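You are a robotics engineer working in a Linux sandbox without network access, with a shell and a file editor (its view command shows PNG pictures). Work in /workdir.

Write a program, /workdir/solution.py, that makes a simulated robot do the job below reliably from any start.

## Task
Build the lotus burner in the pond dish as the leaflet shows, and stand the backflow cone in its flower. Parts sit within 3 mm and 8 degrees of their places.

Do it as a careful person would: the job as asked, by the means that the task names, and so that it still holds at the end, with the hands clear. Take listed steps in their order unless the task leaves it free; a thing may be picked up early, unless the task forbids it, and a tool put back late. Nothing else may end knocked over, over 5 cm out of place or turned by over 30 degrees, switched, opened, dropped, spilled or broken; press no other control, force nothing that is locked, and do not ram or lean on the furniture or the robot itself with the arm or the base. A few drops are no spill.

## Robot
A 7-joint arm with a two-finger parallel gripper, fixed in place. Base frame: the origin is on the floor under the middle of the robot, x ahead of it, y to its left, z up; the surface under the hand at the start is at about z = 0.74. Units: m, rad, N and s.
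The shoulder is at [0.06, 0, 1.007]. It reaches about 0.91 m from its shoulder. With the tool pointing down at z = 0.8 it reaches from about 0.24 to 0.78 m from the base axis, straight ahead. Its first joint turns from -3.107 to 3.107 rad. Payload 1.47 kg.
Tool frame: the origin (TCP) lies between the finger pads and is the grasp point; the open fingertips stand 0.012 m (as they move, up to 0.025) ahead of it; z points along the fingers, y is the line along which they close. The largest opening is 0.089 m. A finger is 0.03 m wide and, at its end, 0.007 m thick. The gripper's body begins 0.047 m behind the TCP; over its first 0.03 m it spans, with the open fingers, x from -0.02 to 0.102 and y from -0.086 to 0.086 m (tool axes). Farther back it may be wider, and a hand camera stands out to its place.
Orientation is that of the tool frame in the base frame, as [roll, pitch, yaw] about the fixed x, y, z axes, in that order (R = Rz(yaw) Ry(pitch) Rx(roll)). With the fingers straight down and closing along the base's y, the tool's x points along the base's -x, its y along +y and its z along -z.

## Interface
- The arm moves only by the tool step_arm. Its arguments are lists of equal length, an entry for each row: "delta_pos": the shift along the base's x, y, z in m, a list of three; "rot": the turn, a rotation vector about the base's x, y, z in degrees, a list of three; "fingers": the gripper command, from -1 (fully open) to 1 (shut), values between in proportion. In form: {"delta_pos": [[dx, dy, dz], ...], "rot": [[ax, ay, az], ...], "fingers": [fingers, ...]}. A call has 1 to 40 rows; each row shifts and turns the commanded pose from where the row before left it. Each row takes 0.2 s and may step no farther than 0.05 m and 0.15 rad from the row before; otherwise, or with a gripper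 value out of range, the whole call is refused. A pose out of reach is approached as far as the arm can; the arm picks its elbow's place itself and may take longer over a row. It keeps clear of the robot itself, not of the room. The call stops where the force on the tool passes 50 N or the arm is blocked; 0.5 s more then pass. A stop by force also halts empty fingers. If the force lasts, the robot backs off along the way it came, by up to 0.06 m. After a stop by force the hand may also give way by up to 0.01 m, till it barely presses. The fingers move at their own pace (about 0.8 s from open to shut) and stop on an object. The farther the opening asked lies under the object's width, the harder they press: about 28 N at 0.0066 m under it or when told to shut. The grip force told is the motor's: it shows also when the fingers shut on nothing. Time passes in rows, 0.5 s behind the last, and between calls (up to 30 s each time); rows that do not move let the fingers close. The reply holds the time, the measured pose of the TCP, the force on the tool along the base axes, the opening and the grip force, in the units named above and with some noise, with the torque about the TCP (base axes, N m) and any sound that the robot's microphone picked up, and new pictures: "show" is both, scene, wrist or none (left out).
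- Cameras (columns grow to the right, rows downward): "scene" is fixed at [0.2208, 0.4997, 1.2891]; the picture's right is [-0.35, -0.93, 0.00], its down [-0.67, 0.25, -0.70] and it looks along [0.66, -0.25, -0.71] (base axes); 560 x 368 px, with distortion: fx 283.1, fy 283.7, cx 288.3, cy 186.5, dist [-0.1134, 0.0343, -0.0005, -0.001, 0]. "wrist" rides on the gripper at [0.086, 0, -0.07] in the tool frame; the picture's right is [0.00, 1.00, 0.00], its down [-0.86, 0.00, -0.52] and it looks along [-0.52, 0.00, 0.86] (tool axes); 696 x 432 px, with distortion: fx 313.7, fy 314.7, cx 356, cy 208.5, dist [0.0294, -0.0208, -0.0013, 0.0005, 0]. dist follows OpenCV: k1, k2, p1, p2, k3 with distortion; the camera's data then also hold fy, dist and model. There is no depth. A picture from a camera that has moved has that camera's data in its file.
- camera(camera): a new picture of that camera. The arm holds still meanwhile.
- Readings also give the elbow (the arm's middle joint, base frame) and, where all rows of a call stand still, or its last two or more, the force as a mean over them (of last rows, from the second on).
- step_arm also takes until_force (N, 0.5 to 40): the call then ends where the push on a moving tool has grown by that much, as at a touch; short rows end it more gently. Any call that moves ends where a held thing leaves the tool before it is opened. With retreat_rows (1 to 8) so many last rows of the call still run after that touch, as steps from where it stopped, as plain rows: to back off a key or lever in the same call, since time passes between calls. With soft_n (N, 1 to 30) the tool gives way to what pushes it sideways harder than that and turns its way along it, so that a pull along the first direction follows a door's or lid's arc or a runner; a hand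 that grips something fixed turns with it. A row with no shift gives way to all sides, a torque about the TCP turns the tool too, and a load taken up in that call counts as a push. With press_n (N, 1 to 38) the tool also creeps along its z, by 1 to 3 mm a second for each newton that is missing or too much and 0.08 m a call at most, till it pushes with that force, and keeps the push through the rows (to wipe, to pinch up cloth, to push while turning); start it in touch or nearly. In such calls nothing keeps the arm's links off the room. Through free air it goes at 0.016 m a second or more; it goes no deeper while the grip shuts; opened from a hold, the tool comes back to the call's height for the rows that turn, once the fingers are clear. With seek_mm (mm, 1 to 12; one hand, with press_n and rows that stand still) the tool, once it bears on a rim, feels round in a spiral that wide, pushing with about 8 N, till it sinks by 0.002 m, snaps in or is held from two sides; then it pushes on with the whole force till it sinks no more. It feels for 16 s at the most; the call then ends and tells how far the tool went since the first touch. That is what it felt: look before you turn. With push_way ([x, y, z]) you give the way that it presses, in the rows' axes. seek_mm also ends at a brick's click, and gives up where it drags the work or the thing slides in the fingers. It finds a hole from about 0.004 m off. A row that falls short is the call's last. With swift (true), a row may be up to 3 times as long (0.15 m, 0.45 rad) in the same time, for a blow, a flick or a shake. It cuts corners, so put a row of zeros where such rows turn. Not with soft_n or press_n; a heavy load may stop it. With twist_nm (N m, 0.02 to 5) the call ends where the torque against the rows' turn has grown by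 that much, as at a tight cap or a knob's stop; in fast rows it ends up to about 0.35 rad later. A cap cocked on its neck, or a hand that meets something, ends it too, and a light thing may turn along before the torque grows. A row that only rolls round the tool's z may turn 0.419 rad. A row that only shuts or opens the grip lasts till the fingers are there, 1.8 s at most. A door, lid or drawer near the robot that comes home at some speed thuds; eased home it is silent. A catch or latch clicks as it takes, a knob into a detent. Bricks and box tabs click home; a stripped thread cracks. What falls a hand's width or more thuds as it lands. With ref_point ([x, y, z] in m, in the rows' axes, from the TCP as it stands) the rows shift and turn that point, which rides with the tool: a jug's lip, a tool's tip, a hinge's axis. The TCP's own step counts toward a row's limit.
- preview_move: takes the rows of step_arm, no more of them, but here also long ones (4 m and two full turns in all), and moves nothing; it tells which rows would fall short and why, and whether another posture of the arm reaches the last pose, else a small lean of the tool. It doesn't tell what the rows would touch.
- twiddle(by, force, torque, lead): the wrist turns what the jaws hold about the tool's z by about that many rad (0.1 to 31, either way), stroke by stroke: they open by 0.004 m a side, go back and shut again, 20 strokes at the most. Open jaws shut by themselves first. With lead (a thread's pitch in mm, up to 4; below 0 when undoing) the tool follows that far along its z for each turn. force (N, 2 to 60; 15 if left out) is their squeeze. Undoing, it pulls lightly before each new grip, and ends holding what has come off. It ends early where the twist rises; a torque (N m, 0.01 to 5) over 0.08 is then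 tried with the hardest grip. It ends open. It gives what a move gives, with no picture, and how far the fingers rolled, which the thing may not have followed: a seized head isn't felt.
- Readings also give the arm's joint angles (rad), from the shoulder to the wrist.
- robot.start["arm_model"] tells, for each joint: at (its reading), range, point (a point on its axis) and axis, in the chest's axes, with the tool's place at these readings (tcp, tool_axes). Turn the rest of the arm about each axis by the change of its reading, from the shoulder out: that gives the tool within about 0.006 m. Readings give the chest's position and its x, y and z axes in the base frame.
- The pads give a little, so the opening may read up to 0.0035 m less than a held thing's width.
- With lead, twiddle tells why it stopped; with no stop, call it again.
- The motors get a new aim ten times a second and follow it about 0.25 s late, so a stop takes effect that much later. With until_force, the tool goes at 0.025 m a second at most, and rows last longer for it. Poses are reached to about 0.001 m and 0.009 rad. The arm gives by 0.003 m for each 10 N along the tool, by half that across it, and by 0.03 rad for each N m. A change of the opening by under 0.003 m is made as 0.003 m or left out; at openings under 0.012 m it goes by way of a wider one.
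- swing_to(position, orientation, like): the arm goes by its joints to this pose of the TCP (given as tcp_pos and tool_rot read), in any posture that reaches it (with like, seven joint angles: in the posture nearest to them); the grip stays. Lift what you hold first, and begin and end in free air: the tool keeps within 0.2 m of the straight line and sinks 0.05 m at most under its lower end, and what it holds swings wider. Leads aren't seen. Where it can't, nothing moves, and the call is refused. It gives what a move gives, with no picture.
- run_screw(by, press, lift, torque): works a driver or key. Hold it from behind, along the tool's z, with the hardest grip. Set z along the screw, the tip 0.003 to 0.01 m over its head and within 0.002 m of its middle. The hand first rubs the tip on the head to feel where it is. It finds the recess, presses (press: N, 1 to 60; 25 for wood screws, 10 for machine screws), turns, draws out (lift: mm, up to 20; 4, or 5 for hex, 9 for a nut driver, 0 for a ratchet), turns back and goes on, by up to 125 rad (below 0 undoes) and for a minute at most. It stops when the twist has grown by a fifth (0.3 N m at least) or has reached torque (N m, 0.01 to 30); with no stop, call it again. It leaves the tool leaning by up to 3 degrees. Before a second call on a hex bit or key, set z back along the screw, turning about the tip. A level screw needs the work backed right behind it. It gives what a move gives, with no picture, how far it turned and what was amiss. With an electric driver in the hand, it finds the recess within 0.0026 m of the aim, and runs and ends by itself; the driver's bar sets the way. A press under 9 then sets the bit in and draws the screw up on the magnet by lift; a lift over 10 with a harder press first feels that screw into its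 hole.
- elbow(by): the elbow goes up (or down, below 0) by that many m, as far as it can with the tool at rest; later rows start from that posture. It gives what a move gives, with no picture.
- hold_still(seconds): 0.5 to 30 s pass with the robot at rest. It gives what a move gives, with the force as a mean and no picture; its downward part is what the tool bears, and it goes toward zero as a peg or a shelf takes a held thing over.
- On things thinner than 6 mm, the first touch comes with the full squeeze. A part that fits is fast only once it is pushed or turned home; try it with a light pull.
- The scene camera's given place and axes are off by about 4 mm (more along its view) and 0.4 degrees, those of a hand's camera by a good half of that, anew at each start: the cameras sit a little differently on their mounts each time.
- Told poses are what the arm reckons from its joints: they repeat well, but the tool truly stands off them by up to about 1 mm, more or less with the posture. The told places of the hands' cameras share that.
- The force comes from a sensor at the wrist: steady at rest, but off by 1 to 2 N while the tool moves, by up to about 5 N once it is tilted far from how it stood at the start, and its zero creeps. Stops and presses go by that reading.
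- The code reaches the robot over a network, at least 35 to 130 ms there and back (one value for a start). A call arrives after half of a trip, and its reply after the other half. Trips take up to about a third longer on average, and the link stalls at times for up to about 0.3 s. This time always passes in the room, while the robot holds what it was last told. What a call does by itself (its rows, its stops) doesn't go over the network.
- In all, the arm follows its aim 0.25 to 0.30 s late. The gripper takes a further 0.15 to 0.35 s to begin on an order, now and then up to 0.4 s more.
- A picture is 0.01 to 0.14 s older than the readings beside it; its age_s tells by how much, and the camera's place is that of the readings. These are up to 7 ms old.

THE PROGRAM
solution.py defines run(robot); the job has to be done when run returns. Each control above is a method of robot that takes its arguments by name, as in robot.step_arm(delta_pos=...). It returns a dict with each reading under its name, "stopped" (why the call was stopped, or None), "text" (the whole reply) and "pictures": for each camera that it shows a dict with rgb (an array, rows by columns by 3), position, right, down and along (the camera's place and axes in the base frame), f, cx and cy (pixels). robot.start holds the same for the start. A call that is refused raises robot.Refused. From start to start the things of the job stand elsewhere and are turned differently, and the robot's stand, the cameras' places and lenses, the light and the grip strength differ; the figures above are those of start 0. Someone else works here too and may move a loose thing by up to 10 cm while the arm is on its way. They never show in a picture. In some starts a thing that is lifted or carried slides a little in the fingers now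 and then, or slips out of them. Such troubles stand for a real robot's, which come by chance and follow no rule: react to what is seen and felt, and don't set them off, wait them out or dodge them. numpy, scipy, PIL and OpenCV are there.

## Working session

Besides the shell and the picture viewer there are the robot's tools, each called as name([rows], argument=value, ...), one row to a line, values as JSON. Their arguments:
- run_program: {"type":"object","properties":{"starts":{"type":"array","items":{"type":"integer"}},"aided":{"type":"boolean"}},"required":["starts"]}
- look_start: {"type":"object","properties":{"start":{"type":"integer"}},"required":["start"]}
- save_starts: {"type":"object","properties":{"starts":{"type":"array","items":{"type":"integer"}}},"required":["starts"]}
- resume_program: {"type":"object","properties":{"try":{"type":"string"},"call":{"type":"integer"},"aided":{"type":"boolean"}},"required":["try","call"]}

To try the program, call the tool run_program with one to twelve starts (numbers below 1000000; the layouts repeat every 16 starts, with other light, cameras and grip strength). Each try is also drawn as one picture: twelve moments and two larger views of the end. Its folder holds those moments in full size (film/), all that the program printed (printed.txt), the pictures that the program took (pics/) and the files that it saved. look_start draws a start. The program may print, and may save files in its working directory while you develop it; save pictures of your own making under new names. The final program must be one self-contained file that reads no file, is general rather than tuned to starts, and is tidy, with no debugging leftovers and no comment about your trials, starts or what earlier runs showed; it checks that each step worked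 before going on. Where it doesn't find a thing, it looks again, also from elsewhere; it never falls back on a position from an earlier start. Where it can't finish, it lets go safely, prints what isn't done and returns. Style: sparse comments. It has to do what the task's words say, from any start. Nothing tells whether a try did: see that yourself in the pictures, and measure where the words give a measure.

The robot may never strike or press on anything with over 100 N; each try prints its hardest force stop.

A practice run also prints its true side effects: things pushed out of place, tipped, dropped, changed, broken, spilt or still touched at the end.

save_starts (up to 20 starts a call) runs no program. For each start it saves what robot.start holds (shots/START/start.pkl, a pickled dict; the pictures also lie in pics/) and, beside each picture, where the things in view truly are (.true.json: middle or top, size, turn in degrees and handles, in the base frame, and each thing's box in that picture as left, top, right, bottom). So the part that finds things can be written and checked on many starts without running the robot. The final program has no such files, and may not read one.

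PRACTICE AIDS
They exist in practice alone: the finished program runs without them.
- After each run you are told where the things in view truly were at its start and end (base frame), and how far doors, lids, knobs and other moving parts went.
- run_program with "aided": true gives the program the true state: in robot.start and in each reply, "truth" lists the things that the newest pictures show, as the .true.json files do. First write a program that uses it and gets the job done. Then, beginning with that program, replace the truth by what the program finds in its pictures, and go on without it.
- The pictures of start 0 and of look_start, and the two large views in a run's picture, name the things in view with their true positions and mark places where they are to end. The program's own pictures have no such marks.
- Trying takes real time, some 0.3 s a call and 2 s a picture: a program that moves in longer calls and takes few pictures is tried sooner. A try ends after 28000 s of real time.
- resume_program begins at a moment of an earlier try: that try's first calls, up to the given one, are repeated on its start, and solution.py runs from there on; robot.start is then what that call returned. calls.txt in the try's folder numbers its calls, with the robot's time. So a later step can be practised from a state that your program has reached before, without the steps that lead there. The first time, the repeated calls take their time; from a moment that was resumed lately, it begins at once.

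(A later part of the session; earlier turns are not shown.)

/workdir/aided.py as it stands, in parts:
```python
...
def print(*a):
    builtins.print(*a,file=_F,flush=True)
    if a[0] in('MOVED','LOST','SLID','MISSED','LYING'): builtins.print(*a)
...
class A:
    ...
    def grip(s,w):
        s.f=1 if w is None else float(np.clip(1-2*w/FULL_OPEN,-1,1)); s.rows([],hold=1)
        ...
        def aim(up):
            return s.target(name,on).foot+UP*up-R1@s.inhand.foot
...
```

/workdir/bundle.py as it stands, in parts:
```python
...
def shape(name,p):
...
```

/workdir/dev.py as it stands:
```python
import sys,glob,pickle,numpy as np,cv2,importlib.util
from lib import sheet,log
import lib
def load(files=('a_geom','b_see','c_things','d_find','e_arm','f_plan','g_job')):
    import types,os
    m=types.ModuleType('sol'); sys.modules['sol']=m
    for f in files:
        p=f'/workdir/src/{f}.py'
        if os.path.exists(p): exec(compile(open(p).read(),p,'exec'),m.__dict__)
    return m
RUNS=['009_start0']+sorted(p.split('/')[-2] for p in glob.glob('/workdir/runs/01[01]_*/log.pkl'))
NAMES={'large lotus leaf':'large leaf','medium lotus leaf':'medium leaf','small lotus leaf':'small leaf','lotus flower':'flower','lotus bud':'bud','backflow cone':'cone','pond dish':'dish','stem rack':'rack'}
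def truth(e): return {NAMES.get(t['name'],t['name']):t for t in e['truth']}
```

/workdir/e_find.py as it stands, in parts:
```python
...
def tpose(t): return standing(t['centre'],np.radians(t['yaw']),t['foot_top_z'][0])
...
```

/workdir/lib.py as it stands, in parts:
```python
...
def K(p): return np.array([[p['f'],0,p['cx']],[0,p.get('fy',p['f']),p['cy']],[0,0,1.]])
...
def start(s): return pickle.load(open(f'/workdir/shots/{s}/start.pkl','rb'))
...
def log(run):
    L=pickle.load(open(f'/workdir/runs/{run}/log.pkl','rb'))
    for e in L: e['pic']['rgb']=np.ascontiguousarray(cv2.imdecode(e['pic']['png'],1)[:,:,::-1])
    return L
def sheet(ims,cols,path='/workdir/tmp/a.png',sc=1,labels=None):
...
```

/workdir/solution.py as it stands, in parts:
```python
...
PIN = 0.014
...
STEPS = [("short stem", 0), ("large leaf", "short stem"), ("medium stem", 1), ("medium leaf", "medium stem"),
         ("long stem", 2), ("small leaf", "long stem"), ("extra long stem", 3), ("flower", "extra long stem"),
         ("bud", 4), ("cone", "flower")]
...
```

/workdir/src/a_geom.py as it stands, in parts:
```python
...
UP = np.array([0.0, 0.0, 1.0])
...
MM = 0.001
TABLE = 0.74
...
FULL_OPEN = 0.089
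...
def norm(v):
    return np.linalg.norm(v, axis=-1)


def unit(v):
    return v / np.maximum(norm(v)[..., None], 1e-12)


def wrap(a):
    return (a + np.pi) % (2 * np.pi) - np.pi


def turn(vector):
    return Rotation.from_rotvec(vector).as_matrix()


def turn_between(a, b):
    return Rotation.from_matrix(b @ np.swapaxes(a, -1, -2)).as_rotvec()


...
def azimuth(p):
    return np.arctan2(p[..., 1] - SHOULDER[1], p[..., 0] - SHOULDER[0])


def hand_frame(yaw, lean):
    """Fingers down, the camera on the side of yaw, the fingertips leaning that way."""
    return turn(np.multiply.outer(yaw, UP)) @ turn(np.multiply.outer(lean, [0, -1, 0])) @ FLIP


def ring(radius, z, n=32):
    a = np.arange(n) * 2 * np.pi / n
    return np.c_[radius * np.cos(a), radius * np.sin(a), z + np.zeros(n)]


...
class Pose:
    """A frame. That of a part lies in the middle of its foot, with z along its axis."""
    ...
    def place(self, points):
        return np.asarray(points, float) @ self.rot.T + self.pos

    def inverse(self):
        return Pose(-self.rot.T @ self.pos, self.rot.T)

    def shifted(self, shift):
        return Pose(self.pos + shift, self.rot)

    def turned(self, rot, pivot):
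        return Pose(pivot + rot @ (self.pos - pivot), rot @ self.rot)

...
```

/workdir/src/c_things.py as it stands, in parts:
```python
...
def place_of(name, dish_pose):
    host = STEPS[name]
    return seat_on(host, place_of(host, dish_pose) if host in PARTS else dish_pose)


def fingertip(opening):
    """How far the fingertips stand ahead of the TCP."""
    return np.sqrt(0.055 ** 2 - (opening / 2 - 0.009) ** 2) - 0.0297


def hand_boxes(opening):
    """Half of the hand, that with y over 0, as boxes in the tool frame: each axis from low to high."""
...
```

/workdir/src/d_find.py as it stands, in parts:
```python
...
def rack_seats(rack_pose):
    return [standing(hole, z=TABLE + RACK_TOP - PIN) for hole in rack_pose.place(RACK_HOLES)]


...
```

```bash
cd /workdir
cat > src/e_arm.py <<'E'


# The arm

class Trouble(Exception):
    """A step has not worked."""


class Kinematics:
    def __init__(self, start):
        model, chest = start["arm_model"], Pose(np.array(start["chest position"]), np.array(start["chest axes"]).T)
        self.zero, self.limits = np.array(model["at"]), np.array(model["range"])
        self.points, self.axes = chest.place(model["point"]), unit(np.array(model["axis"]) @ chest.rot.T)
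        self.tool = chest @ Pose(np.array(model["tcp"]), Rotation.from_matrix(np.array(model["tool_axes"]).T).as_matrix())

    def forward(self, q):
        rot, shift = np.tile(np.eye(3), (len(q), 1, 1)), np.zeros((len(q), 3))
        points, axes = [], []
        for i in range(7):
            points.append(rot @ self.points[i] + shift)
            axes.append(rot @ self.axes[i])
            rot = rot @ turn(np.outer(q[:, i] - self.zero[i], self.axes[i]))
            shift = points[-1] - rot @ self.points[i]
        return rot @ self.tool.pos + shift, rot @ self.tool.rot, np.stack(points, 1), np.stack(axes, 1)

    def solve(self, tools):
        """The joint angles, with the elbow up, for these poses of the tool, and which of them are within reach."""
        pos, rot = np.array([tool.pos for tool in tools]), np.array([tool.rot for tool in tools])
        q = np.tile([0, 0.4, 0, 1.6, 0, 1.0, 0], (len(pos), 1))
        q[:, 0] = azimuth(pos)
        q[:, 6] = np.clip(wrap(q[:, 0] - np.arctan2(rot[:, 0, 1], -rot[:, 1, 1])), -2.9, 2.9)
        free = [0, 1, 3, 4, 5, 6]
        for _ in range(25):
            at, facing, points, axes = self.forward(q)
            error = np.c_[pos - at, 0.3 * turn_between(facing, rot)]
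            jacobian = np.concatenate([np.cross(axes, at[:, None] - points), 0.3 * axes], 2)[:, free]
            step = np.linalg.solve(jacobian @ jacobian.transpose(0, 2, 1) + 1e-4 * np.eye(6), jacobian @ error[..., None])[..., 0]
            q[:, free] += step * np.minimum(1, 0.4 / (np.abs(step).max(1, keepdims=True) + 1e-9))
            q = np.clip(q, *self.limits.T)
        reached = (norm(error) < MM) & (np.abs(q[:, [4, 6]]).max(1) < 2.8) & (q[:, 3] > 0.6) & (q[:, 3] < 3.0) & (q[:, 5] > -1.55)
        return q, reached

    def strain(self, *stages):
        """For moves through these stages, each a list of poses: 0 if easy, more near the arm's limits, else infinite."""
        q, reached = (array.reshape(len(stages), -1, *array.shape[1:]) for array in self.solve(sum(stages, [])))
        excess = [2 * (np.abs(q[..., 6]) - 2), 6 * (0.45 - np.abs(q[..., 5])), 3 * (1 - q[..., 3]), 5 * (q[..., 3] - 2.7)]
        smooth = np.abs(np.diff(q, axis=0)).max((0, 2), initial=0) < 0.9
        return np.where(reached.all(0) & smooth, np.maximum(excess, 0).sum(0).max(0), np.inf)

    def sweep(self, start, end):
        """The poses of the tool on the way from one set of joint angles to another."""
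        pos, rot = self.forward(np.linspace(start, end, 4 + int(np.abs(end - start) @ [40, 40, 20, 25, 15, 15, 6])))[:2]
        return list(map(Pose, pos, rot))


class Arm:
    def __init__(self, robot):
        self.robot, self.kinematics = robot, Kinematics(robot.start)
        self.fingers = -1.0
        self.read(robot.start)
        self.aim = self.tool

    def read(self, reply):
        self.tool = Pose(np.array(reply["tcp_pos"]), Rotation.from_euler("xyz", reply["tool_rot"]).as_matrix())
        self.joints, self.force, self.opening = np.array(reply["joint angles"]), np.array(reply["wrist_force"]), reply["opening"]
        self.reply = reply

    def step(self, shift, twist, count, rest=1, **options):
        """Runs equal rows and then some at rest. Tells whether they ran to their end."""
        shares = np.r_[np.full(count, 1 / max(count, 1)), np.zeros(rest)]
        self.read(self.robot.step_arm(delta_pos=np.outer(shares, shift).tolist(), rot=np.outer(shares, np.degrees(twist)).tolist(),
                                      fingers=[self.fingers] * len(shares), **options))
        self.aim = Pose(self.aim.pos + shift, turn(twist) @ self.aim.rot)
        if self.reply["stopped"] or norm(self.aim.pos - self.tool.pos) > 6 * MM:
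            self.aim = self.tool
            return False
        return True

    def move(self, goal, pace=20 * MM, **options):
        shift, twist = goal.pos - self.aim.pos, turn_between(self.aim.rot, goal.rot)
        count = int(min(38, 1 + max(norm(shift) / pace, norm(twist) / 0.08)))
        return self.step(shift, twist, count, **options)

    def wait(self, **options):
        return self.step(np.zeros(3), np.zeros(3), 0, **options)

    def settle(self, goal):
        """Takes up the small rest between a pose and the readings."""
        for _ in range(3):
            shift, twist = goal.pos - self.tool.pos, turn_between(self.tool.rot, goal.rot)
            if norm(shift) < 0.35 * MM and norm(twist) < 0.004:
                break
            if not self.move(Pose(self.aim.pos + shift, turn(twist) @ self.aim.rot), 3 * MM, rest=2, until_force=6):
                break
        return norm(goal.pos - self.tool.pos) < 1.5 * MM

    def swing(self, goal, joints):
        try:
            self.read(self.robot.swing_to(position=goal.pos.tolist(), like=joints.tolist(),
                                          orientation=Rotation.from_matrix(goal.rot).as_euler("xyz").tolist()))
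        except self.robot.Refused:
            return False
        self.aim = self.tool
        return not self.reply["stopped"] and norm(goal.pos - self.tool.pos) < 8 * MM

    def open_to(self, width):
        self.fingers = float(np.clip(1 - 2 * width / FULL_OPEN, -1, 1))
        self.wait()

    def picture(self):
        self.wait(show="wrist")
        return self.reply["pictures"]["wrist"]
E
cat > src/f_plan.py <<'E'


# Planning

LEANS = np.radians([0, 8, -8, 16, -16, 24, -24, 32, -32, 40, 48, 56])
YAWS = np.radians(np.arange(-165, 166, 15))
CAMERA = np.array([0.086, 0.0, -0.07])


@dataclass
class Load:
    """A part and its pose in the tool frame."""
    name: str
    grip: Pose


@dataclass
class Stand:
    """Where the tool holds a part at its place, and how far it comes straight down to that."""
    cost: float
    tool: Pose = None
    lift: float = 0.0

    @property
    def top(self):
        return self.tool.shifted(UP * self.lift)


def load_points(load):
    part = PARTS[load.name]
    return load.grip.place(np.vstack([ring(r, z, 6) for r, z in part.profile]))


def lowest_point(tool, opening, load=None):
    boxes = hand_boxes(opening)
    up = tool.rot[2] * [1, -np.sign(tool.rot[2, 1]), 1]
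    lowest = tool.pos[2] + (boxes * up[:, None]).min(2).sum(1).min()
    return min(lowest, tool.place(load_points(load))[:, 2].min()) if load else lowest


def clearance(tools, opening, balls, load=None):
    """The least gap between the hand, with its load, and the balls or the table, over these poses of the tool."""
    boxes = hand_boxes(opening)
    middles, halves = boxes.mean(2), np.diff(boxes)[..., 0] / 2
    gap = 0.05
    for tool in tools:
        gap = min(gap, lowest_point(tool, opening, load) - TABLE)
        local = (balls[:, :3] - tool.pos) @ tool.rot
        if load:
            part, own = PARTS[load.name], load.grip.inverse().place(local)
            over = np.c_[norm(own[:, :2]) - part.radius, np.abs(own[:, 2] - part.height / 2) - part.height / 2]
            gap = (norm(np.maximum(over, 0)) - balls[:, 3]).min(initial=gap)
        local[:, 1] = np.abs(local[:, 1])
        near = (np.abs(local - [0.025, 0, -0.14]) < [0.14, 0.14, 0.21]).all(1)
        over = np.abs(local[near, None] - middles) - halves
        apart = norm(np.maximum(over, 0)) + np.minimum(over.max(2), 0)
        gap = (apart - balls[near, 3:]).min(initial=gap)
    return gap


def crowding(gap):
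    return np.inf if gap < 0.5 * MM else 2 * max(0, 1 - gap / 0.015) + 8 * max(0, 1 - gap / 0.006)


class Planner:
    def __init__(self, kinematics, poses):
        self.kinematics, self.poses = kinematics, poses

    def balls(self, without=()):
        sets = [np.c_[pose.place(THINGS[name].balls[:, :3]), THINGS[name].balls[:, 3]]
                for name, pose in self.poses.items() if name not in without]
        return np.vstack(sets + [np.zeros((0, 4))])

    def stand(self, load, place, opening, limit=np.inf, without=()):
        """The best way round for the hand to hold a part at a place."""
        balls, low = self.balls([load.name, *without]), self.balls([load.name, "leaflet", *without])
        ceiling = (low[:, 2] + low[:, 3])[norm(low[:, :2] - place.pos[:2]) < 0.1].max(initial=TABLE)
        lift = max(0.065, ceiling + 0.02 - place.pos[2])
        first = place @ load.grip.inverse()
        outward = azimuth(place.pos) - np.arctan2(first.rot[0, 1], -first.rot[1, 1])
        tools = [first.turned(turn(UP * (outward + yaw)), place.pos) for yaw in YAWS]
        costs = 0.3 * np.abs(YAWS) + self.kinematics.strain(tools, [tool.shifted(UP * (lift + 0.01)) for tool in tools])
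        best = Stand(limit)
        for k in np.argsort(costs):
            if costs[k] >= best.cost:
                break
            line = [tools[k].shifted(UP * z) for z in np.arange(0, lift + 0.01, 0.01)]
            cost = costs[k] + crowding(clearance(line[:1], opening, balls))
            if cost < best.cost:
                cost += crowding(min(0.05, clearance(line[2:], opening + 0.006, balls))) + self.blindness(line[2], place, load.name)
                if cost < best.cost:
                    best = Stand(cost, tools[k], lift)
        return best if best.tool else Stand(np.inf)

    def blindness(self, tool, place, name):
        """The cost of other parts standing in the camera's way."""
        balls = self.balls([name, STEPS[name], "dish", "rack", "leaflet"])
        camera, spot = tool.place(CAMERA), place.at(PIN)
        along = np.clip((balls[:, :3] - spot) @ (camera - spot) / norm(camera - spot) ** 2, 0, 1)
        gap = (norm(spot + np.outer(along, camera - spot) - balls[:, :3]) - balls[:, 3]).min(initial=1)
        return 1.5 * np.clip(1 - gap / 0.012, 0, 1)

    def grips(self, name):
        """The ways to hold an upright part, with their costs: a camera that looks along it tells little."""
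        part = PARTS[name]
        for lean, (k, (across, back)) in product(LEANS, enumerate(part.pad_spots)):
            rot = hand_frame(0.0, lean)
            tool = Pose(UP * part.grip_height - rot @ [across, 0, fingertip(part.grip_width) - back], rot)
            yield 0.25 * k + 1.5 * abs(lean) + 8 * max(0, lean - 0.3), Load(name, tool.inverse())

    def transfer(self, name, source, target):
        """A grip that serves both for taking a part and for setting it, and the stand for taking it."""
        width, best = PARTS[name].grip_width, (np.inf, None, None)
        for cost, load in sorted(self.grips(name), key=lambda grip: grip[0]):
            if cost >= best[0]:
                break
            take = self.stand(load, source, width + 0.014, best[0] - cost)
            if take.tool:
                cost += take.cost + self.stand(load, target, width + 0.005, best[0] - cost - take.cost).cost
                if cost < best[0]:
                    best = cost, load, take
        if best[1] is None:
            raise Trouble(f"there is no way to take the {name} to its place")
        return best[1:]

    def routes(self, tool, joints, goal, opening, load):
        """Clear ways to a pose by the arm's joints, as lists of poses with their joint angles: the plainest first."""
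        balls = self.balls([load.name] if load else [])
        least = min(0.02, 0.7 * clearance([tool, goal], opening, balls, load))
        hubs = [[self.hub(end, rise, reach) for end in (tool, goal)] for rise in (0.04, 0.1, 0.17) for reach in (0.7, 0.55, 0.45)]
        for vias in [[]] + [vias for pair in hubs for vias in (pair[:1], pair[1:], pair)]:
            stops = vias + [goal]
            q, reached = self.kinematics.solve(stops)
            sweeps = (self.kinematics.sweep(start, end) for start, end in zip([joints, *q], q))
            if reached.all() and all(clearance(sweep, opening, balls, load) >= least for sweep in sweeps):
                yield list(zip(stops, q))

    @staticmethod
    def hub(tool, rise, reach):
        return tool.shifted(UP * rise + np.r_[tool.pos[:2], 0] * (min(1, reach / norm(tool.pos[:2])) - 1))
E
cat > e_plan.py <<'E'
from e_find import *
from lib import start
def layout(i):
    import json
    T={}
    for c in ('scene','wrist'):
        j=json.load(open(f'/workdir/shots/{i}/pics/000_{c}.true.json'))
        T.update({NAMES.get(t['name'],t['name']):t for t in (j if isinstance(j,list) else j['things'])})
    return T
def from_log(run):
    L=log(run); T={}
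    for e in L[3::-1]: T.update(truth(e))
    for e in L:
        for n,t in truth(e).items(): T.setdefault(n,t)
    P={n:tpose(t) for n,t in T.items()}
    P['leaflet']=Pose(P['leaflet'].place([0,-.0965,0])*[1,1,0]+UP*TABLE,P['leaflet'].rot)
    return P
if __name__=='__main__':
  runs={int(r.split('start')[1])%16:r for r in RUNS[::-1]}
  for i in sorted(runs)[int(sys.argv[1])::int(sys.argv[2])]:
    P=from_log(runs[i]); K=Kinematics(start(i)); pl=Planner(K,P); out=[]; t0=time.time()
    tool=Pose(np.array([.52,-.25,1.06]),hand_frame(-.3,.65))
    for n in STEPS:
        tgt=place_of(n,P['dish']); w=PARTS[n].grip_width
        try: load,take=pl.transfer(n,P[n],tgt)
        except Trouble as e: out.append(n+' NONE'); P[n]=tgt; continue
        put=pl.stand(load,tgt,w+.005); lean=np.degrees(np.arctan2(*(load.grip.axis*[1,1,-1])[[0,2]]))
        r1=next(pl.routes(tool,K.solve([tool])[0][0],take.top,w+.03,None),None); r2=next(pl.routes(take.top,K.solve([take.top])[0][0],put.top,w,load),None); tool=put.top
        g=[clearance([s.tool],w+o,pl.balls([n]))*1000 for s,o in((take,.014),(put,.005))]
        out.append(f"{n[:3]}{n[-1]} L{lean:.0f} c{take.cost:.1f}/{put.cost:.1f}"+(f" g{g[0]:.0f}/{g[1]:.0f}" if min(g)<8 else '')+(f" r{len(r1 or [])}{len(r2 or [])}" if len(r1 or [])!=1 or len(r2 or [])!=1 else '')); P[n]=tgt
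    print(i,'|'.join(out),round(time.time()-t0),flush=True)
E
export OMP_NUM_THREADS=1 OPENBLAS_NUM_THREADS=1; (python3 e_plan.py 0 2 & python3 e_plan.py 1 2; wait) 2>&1 | cut -c1-330
```

```text
1 shom L0 c3.1/0.4 g6/12|larf L0 c0.0/0.0|medm L56 c11.3/5.1 g3/4|medf L0 c0.1/0.0|lonm L0 c0.0/1.6|smaf L0 c0.0/0.0|extm L16 c0.6/1.4|flor L0 c0.0/0.0|budd L-32 c0.7/0.8 r12|cone L0 c0.7/6.4 g17/2 6
0 shom L0 c1.0/0.1|larf L0 c0.0/0.0|medm L16 c0.3/2.6 g17/8 r12|medf L0 c0.0/0.0|lonm L0 c0.0/1.5 r12|smaf L16 c0.0/0.0|extm L0 c0.0/0.5 r12|flor L0 c0.0/0.0|budd L-24 c0.5/0.4|cone L0 c0.0/6.4 g17/2 r23 7
3 shom L16 c1.5/0.2|larf L0 c0.0/0.0|medm L40 c2.1/2.0 g10/6 r13|medf L0 c0.0/0.0|lonm L8 c0.0/1.1|smaf L0 c0.0/0.0|extm L16 c1.1/0.6|flor L0 c0.0/0.0|budd L-24 c0.4/1.0|cone L0 c0.0/6.4 g17/2 6
2 shom L0 c0.7/0.1|larf L8 c0.0/0.0|medm L0 c0.2/2.5 g16/7 r12|medf L0 c0.0/0.0|lonm L0 c0.0/1.3|smaf L16 c0.0/0.0|extm L0 c0.0/1.2 r12|flor L0 c0.0/0.0|budd L-24 c0.5/0.7|cone L0 c0.0/6.4 g17/2 7
5 shom L0 c0.8/0.1|larf L0 c0.0/0.0|medm L32 c1.5/2.5 g15/7|medf L0 c0.0/0.0|lonm L0 c0.0/1.8|smaf L0 c0.0/0.0|extm L16 c0.0/0.6|flor L0 c0.0/0.0|budd L-24 c0.4/0.3|cone L0 c0.0/6.4 g17/2 6
4 shom L24 c1.5/0.3|larf L0 c0.0/0.0|medium stem NONE|medf L8 c0.1/0.0|lonm L16 c0.0/2.6 g50/6|smaf L8 c0.0/0.0|extm L24 c0.1/1.2|flor L8 c0.0/0.0|budd L-24 c0.5/2.7|cone L0 c0.0/7.1 g17/2 6
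7 shom L0 c0.9/0.1|larf L0 c0.0/0.0|medm L16 c0.6/2.8|medf L0 c0.0/0.0|lonm L0 c0.0/1.5 r12|smaf L8 c0.0/0.0|extm L0 c0.0/0.4|flor L0 c0.0/0.0|budd L-24 c0.0/0.4|cone L0 c0.0/6.4 g17/2 r12 6
6 shom L0 c0.9/0.1|larf L0 c0.0/0.0|medm L24 c0.9/8.4 g16/3|medf L8 c0.3/0.0|lonm L-8 c0.0/1.8|smaf L0 c0.0/0.2|extm L8 c0.0/1.2|flor L0 c0.0/0.0|budd L-24 c0.0/1.0 r12|cone L0 c0.0/6.4 g17/2 6
9 shom L0 c0.7/0.1|larf L8 c0.2/0.0|medm L-16 c0.8/2.5 g16/7|medf L16 c0.0/0.0|lonm L0 c0.0/1.2 r12|smaf L8 c0.0/0.0|extm L0 c0.0/0.8 r12|flor L0 c0.0/0.0|budd L-24 c0.0/0.8 r22|cone L0 c0.0/6.4 g17/2 r12 7
8 shom L0 c0.6/0.4|larf L0 c0.0/0.0|medium stem NONE|medf L0 c0.0/0.0|lonm L8 c0.0/1.3|smaf L0 c0.0/0.0|extm L16 c0.0/1.8|flor L8 c0.0/0.0|budd L-24 c0.6/1.3 r32|cone L0 c1.5/6.8 g6/2 7
11 shom L-8 c0.8/0.5|larf L-32 c2.4/0.3|medium stem NONE|medf L0 c0.2/0.0 r21|lonm L8 c0.0/1.2|smaf L0 c0.0/0.0|extm L16 c0.0/1.7|flor L0 c0.3/0.5|budd L-32 c0.6/0.8 r21|cone L0 c0.0/7.1 g17/2 6
10 shom L0 c1.0/0.1|larf L16 c0.8/0.2|medm L-32 c1.5/2.0 g15/6 r12|medf L0 c0.2/0.0|lonm L0 c0.0/1.0|smaf L0 c0.0/0.0|extm L16 c0.0/0.7|flor L0 c0.0/0.0|budd L-24 c0.0/0.8|cone L0 c0.0/6.4 g17/2 r12 6
13 shom L0 c1.5/0.1|larf L0 c0.0/0.0|medium stem NONE|medf L0 c0.0/0.0|lonm L0 c0.0/1.2|smaf L8 c0.0/0.0|extm L16 c0.1/1.3|flor L0 c0.0/0.1 r12|budd L-24 c0.0/0.9 r21|cone L0 c0.0/6.6 g17/2 6
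12 shom L0 c1.0/0.1|larf L0 c0.2/0.0|medm L32 c1.0/3.2 g16/7 r12|medf L0 c0.0/0.0|lonm L0 c0.0/1.5 r12|smaf L16 c0.0/0.0|extm L16 c0.0/0.7|flor L0 c0.0/0.0|budd L-16 c0.6/7.5 g43/7|cone L0 c0.0/6.4 g17/2 7
15 shom L0 c0.6/0.1|larf L0 c0.0/0.0|medm L-8 c0.2/2.4 g16/6|medf L0 c0.1/0.0|lonm L0 c0.0/1.6 r12|smaf L0 c0.0/0.0|extm L0 c0.0/0.5 r12|flor L0 c0.0/0.0|budd L-24 c0.5/1.1|cone L0 c0.0/6.4 g17/2 6
14 shom L0 c0.6/0.4|larf L0 c0.0/0.0|medium stem NONE|medf L0 c0.0/0.0|lonm L0 c0.0/1.2|smaf L0 c0.0/0.0|extm L16 c0.1/1.0|flor L0 c0.0/0.0|budd L-32 c1.7/0.8|cone L0 c0.0/6.4 g17/2 5
```

```bash
cd /workdir && cat > t5.py <<'E'
from e_plan import *
runs={int(r.split('start')[1])%16:r for r in RUNS[::-1]}
ims=[]
for i in range(16):
    P=from_log(runs[i]); K=Kinematics(start(i)); pl=Planner(K,P); im=np.full((400,300,3),255,np.uint8)
    f=lambda p:(int((p[0]-.2)*350),int((.7-p[1])*330))
    for n in P:
        b=THINGS[n].balls; W=P[n].place(b[:,:3])
        for w in W: cv2.circle(im,f(w),1,{'medium stem':(255,0,0),'extra long stem':(0,0,255)}.get(n,(120,120,120) if n in PARTS else (200,200,200)),-1)
    for n in STEMS: cv2.circle(im,f(P[n].pos),3,{'medium stem':(255,0,0),'extra long stem':(0,0,255)}.get(n,(0,0,0)),-1)
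    ims.append(im)
    m=P['medium stem'].pos; x=P['extra long stem'].pos
    print(i,'r',round(norm(m[:2]-[.06,0]),3),'XL dir rel',round(np.degrees(wrap(np.arctan2(*(x-m)[1::-1])-azimuth(m)))),end=' | ')
sheet(ims,8,'tmp/a.png',0.75,[str(i) for i in range(16)])
E
python3 t5.py; grep -h "PLAN medium stem" runs/011_*/trace.txt runs/010_*/printed.txt | cut -c1-150
```

```text
0 r 0.652 XL dir rel -106 | 1 r 0.805 XL dir rel -156 | 2 r 0.551 XL dir rel -111 | 3 r 0.793 XL dir rel -136 | 4 r 0.816 XL dir rel -129 | 5 r 0.748 XL dir rel -136 | 6 r 0.716 XL dir rel -130 | 7 r 0.673 XL dir rel -120 | 8 r 0.752 XL dir rel -147 | 9 r 0.672 XL dir rel -124 | 10 r 0.738 XL dir rel -127 | 11 r 0.718 XL dir rel -164 | 12 r 0.739 XL dir rel -132 | 13 r 0.774 XL dir rel -147 | 14 r 0.78 XL dir rel -159 | 15 r 0.564 XL dir rel -126 | PLAN medium stem lean 24 g [ 6.  0. 17.] yaws [-60. 120.] gaps [12.5  8.8] cost 5.9
PLAN medium stem lean 24 g [ 6.  0. 17.] yaws [-60.  20.] gaps [11.6  6.8] cost 6.1
PLAN medium stem lean 36 g [ 7.  0. 21.] yaws [-60. 120.] gaps [9. 4.] cost 24.8
PLAN medium stem lean 0 g [ 6.  0. 17.] yaws [-100.  -20.] gaps [14.3  8.3] cost 3.2
PLAN medium stem lean 48 g [ 7.  0. 21.] yaws [ -40. -100.] gaps [-3.2  5.2] cost 79.8
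PLAN medium stem lean 48 g [ 7.  0. 21.] yaws [-40. -80.] gaps [13.1  0.4] cost 46.4
PLAN medium stem lean 48 g [ 7.  0. 21.] yaws [-60.  80.] gaps [14.9  9.2] cost 8.1
PLAN medium stem lean 48 g [ 7.  0. 21.] yaws [-60. 100.] gaps [8.5 2.1] cost 36.9
PLAN medium stem lean 12 g [ 6.  0. 17.] yaws [ -80. -100.] gaps [15.7  6.1] cost 6.2
PLAN medium stem lean 0 g [ 6.  0. 17.] yaws [-100.   20.] gaps [15.3  8.2] cost 3.0
PLAN medium stem lean 12 g [-6.  0. 15.] yaws [ 20. -20.] gaps [1.9 6.4] cost 35.2
PLAN medium stem lean 0 g [ 6.  0. 17.] yaws [-100.  -60.] gaps [15.   8.5] cost 3.2
PLAN medium stem lean 48 g [ 7.  0. 21.] yaws [ -40. -100.] gaps [-3.3  5.2] cost 80.3
PLAN medium stem lean 12 g [-6.  0. 15.] yaws [ 20. -20.] gaps [3.  6.7] cost 26.6
PLAN medium stem lean 48 g [ 7.  0. 21.] yaws [-60. 100.] gaps [8.5 1.5] cost 41.5
PLAN medium stem lean 0 g [-6.  0. 15.] yaws [ 60. 100.] gaps [16.2  7.2] cost 3.5
PLAN medium stem lean 48 g [ 7.  0. 21.] yaws [-40. -80.] gaps [13.1  0.7] cost 44.6
PLAN medium stem lean 36 g [ 7.  0. 21.] yaws [-60.  20.] gaps [13.8  9.1] cost 6.8
```

View /workdir/tmp/a.png

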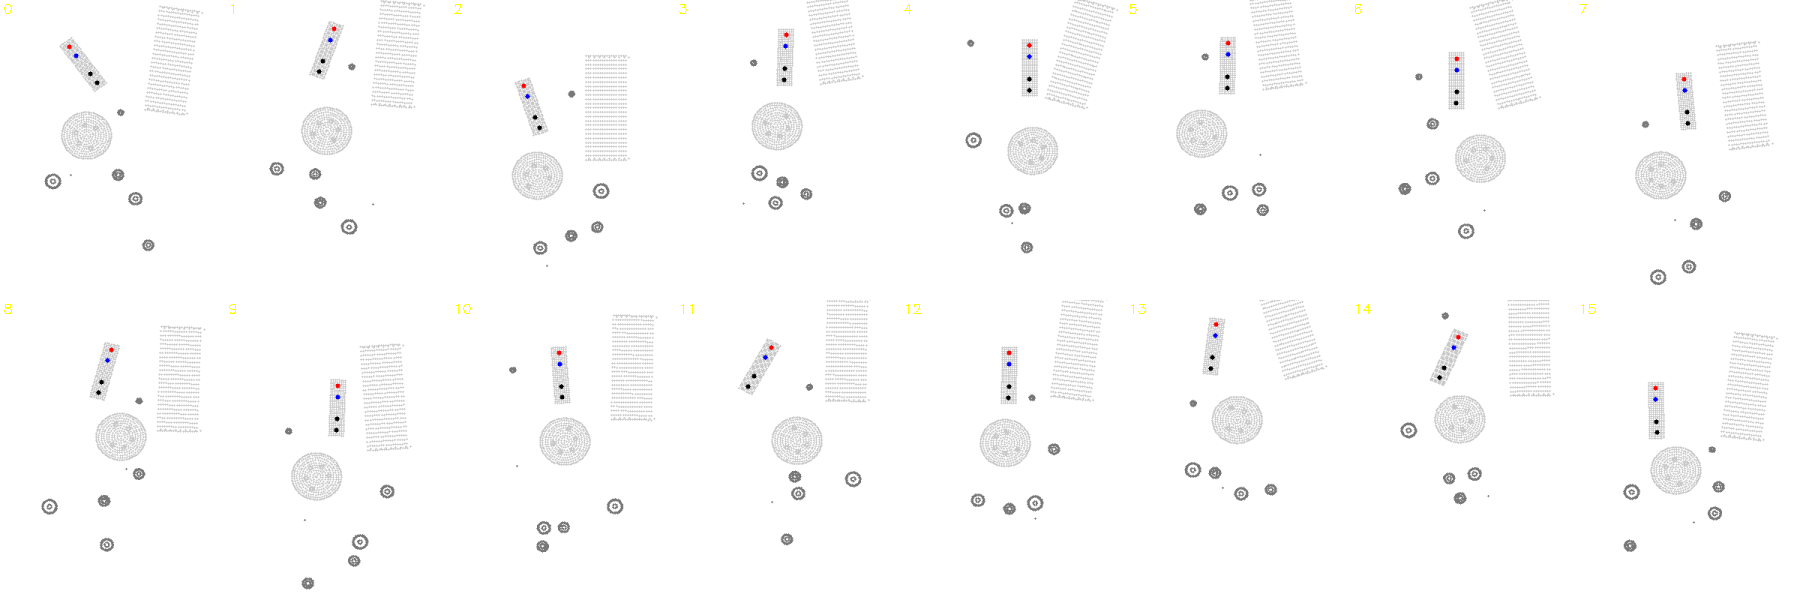

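```bash
cd /workdir
python3 - <<'E'
p='src/f_plan.py'; s=open(p).read()
old=s[s.index("    def transfer("):s.index("    def routes(")]
new='''    def transfer(self, name, source, target):
        """A grip that serves both for taking a part and for setting it: its cost, the load and the stand for taking it."""
        width, best = PARTS[name].grip_width, (np.inf, None, None)
        for cost, load in sorted(self.grips(name), key=lambda grip: grip[0]):
            if cost >= best[0]:
                break
            take = self.stand(load, source, width + 0.014, best[0] - cost)
            if take.tool:
                cost += take.cost + self.stand(load, target, width + 0.005, best[0] - cost - take.cost).cost
                if cost < best[0]:
                    best = cost, load, take
        return best

    def room_for(self, name, target, racked):
        """A stem to move to a free hole of the rack, and that hole's place, if this makes another much easier to take."""
        source = self.poses[name]
        best = self.transfer(name, source, target)[0] - 2, None, None
        free = [seat for seat in rack_seats(self.poses["rack"]) if all(norm(seat.pos - self.poses[k].pos) > 0.02 for k in racked)]
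        for other, seat in product(racked, free):
            if best[0] > 4 and other != name and norm(self.poses[other].pos - source.pos) < 0.06 < norm(seat.pos - source.pos):
                after = Planner(self.kinematics, {**self.poses, other: seat})
                cost = after.transfer(name, source, target)[0] + 0.3 * self.transfer(other, self.poses[other], seat)[0]
                if cost < best[0]:
                    best = cost, other, seat
        return best[1:]

'''
s=s.replace(old,new); open(p,'w').write(s)
p='e_plan.py'; s=open(p).read()
s=s.replace("""        try: load,take=pl.transfer(n,P[n],tgt)
        except Trouble as e: out.append(n+' NONE'); P[n]=tgt; continue
""","""        if n in STEMS:
            o,seat=pl.room_for(n,tgt,STEMS[STEMS.index(n):])
            if o: c,load,_=pl.transfer(o,P[o],seat); out.append(f"MOVE {o[:3]} {norm(seat.pos-P[o].pos)*1000:.0f} c{c:.1f} L{np.degrees(np.arctan2(*(load.grip.axis*[1,1,-1])[[0,2]])):.0f}"); P[o]=seat
        c,load,take=pl.transfer(n,P[n],tgt)
        if not load: out.append(n+' NONE'); P[n]=tgt; continue
        if 'stem' not in n and len(sys.argv)>3: P[n]=tgt; continue
""")
open(p,'w').write(s)
E
export OMP_NUM_THREADS=1 OPENBLAS_NUM_THREADS=1; (python3 e_plan.py 0 2 s & python3 e_plan.py 1 2 s; wait) 2>&1 | cut -c1-330
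```

```text
0 shom L0 c1.0/0.1|medm L16 c0.3/2.6 g17/8 r12|lonm L0 c0.0/1.5 r12|extm L0 c0.0/0.5 r12 10
1 shom L0 c3.1/0.4 g6/12|MOVE ext 89 c1.6 L24|medm L24 c0.2/3.1 g31/8|lonm L0 c0.3/1.6|extm L8 c0.0/1.2 r12 12
2 shom L0 c0.7/0.1|medm L0 c0.2/2.5 g16/7 r12|lonm L0 c0.0/1.3|extm L0 c0.0/1.2 r12 9
3 shom L16 c1.5/0.2|MOVE ext 90 c1.6 L24|medm L-32 c1.2/2.2 g32/6 r23|lonm L-16 c0.6/1.1|extm L8 c0.1/0.4 10
4 shom L24 c1.5/0.3|MOVE ext 90 c2.4 L24|medm L32 c0.0/9.9 g38/1 r21|lonm L24 c0.8/2.2 g13/7|extm L16 c0.0/1.7 10
5 shom L0 c0.8/0.1|MOVE ext 90 c0.4 L16|medm L16 c0.0/3.1 g42/7 r22|lonm L0 c0.1/1.8|extm L0 c0.1/0.3 9
6 shom L0 c0.9/0.1|MOVE ext 90 c0.2 L8|medm L8 c0.1/2.2 g41/6|lonm L-8 c0.4/1.8|extm L8 c0.0/1.2 11
7 shom L0 c0.9/0.1|medm L16 c0.6/2.8|lonm L0 c0.0/1.5 r12|extm L0 c0.0/0.4 9
9 shom L0 c0.7/0.1|medm L-16 c0.8/2.5 g16/7|lonm L0 c0.0/1.2 r12|extm L0 c0.0/0.8 r12 10
8 shom L0 c0.6/0.4|MOVE ext 91 c0.4 L16|medm L-16 c1.7/3.3 g36/7 r21|lonm L0 c0.5/1.9|extm L16 c0.0/1.8 13
10 shom L0 c1.0/0.1|medm L-32 c1.5/2.0 g15/6 r12|lonm L0 c0.0/1.0|extm L16 c0.0/0.7 8
11 shom L-8 c0.8/0.5|MOVE ext 90 c0.2 L8|medm L8 c0.2/2.1 g41/6|lonm L8 c0.7/1.2|extm L16 c0.0/1.7 12
12 shom L0 c1.0/0.1|MOVE ext 90 c0.4 L16|medm L16 c0.0/2.8 r32|lonm L0 c0.1/1.7|extm L8 c0.0/0.5 12
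13 shom L0 c1.5/0.1|MOVE ext 90 c0.7 L16|medm L16 c0.4/4.5 g42/6|lonm L0 c0.5/1.2|extm L16 c0.0/1.3 12
15 shom L0 c0.6/0.1|medm L-8 c0.2/2.4 g16/6|lonm L0 c0.0/1.6 r12|extm L0 c0.0/0.5 r12 10
14 shom L0 c0.6/0.4|MOVE ext 90 c0.8 L16|medm L16 c1.0/4.4 g41/6|lonm L0 c0.7/1.2|extm L0 c0.0/1.3 12
```

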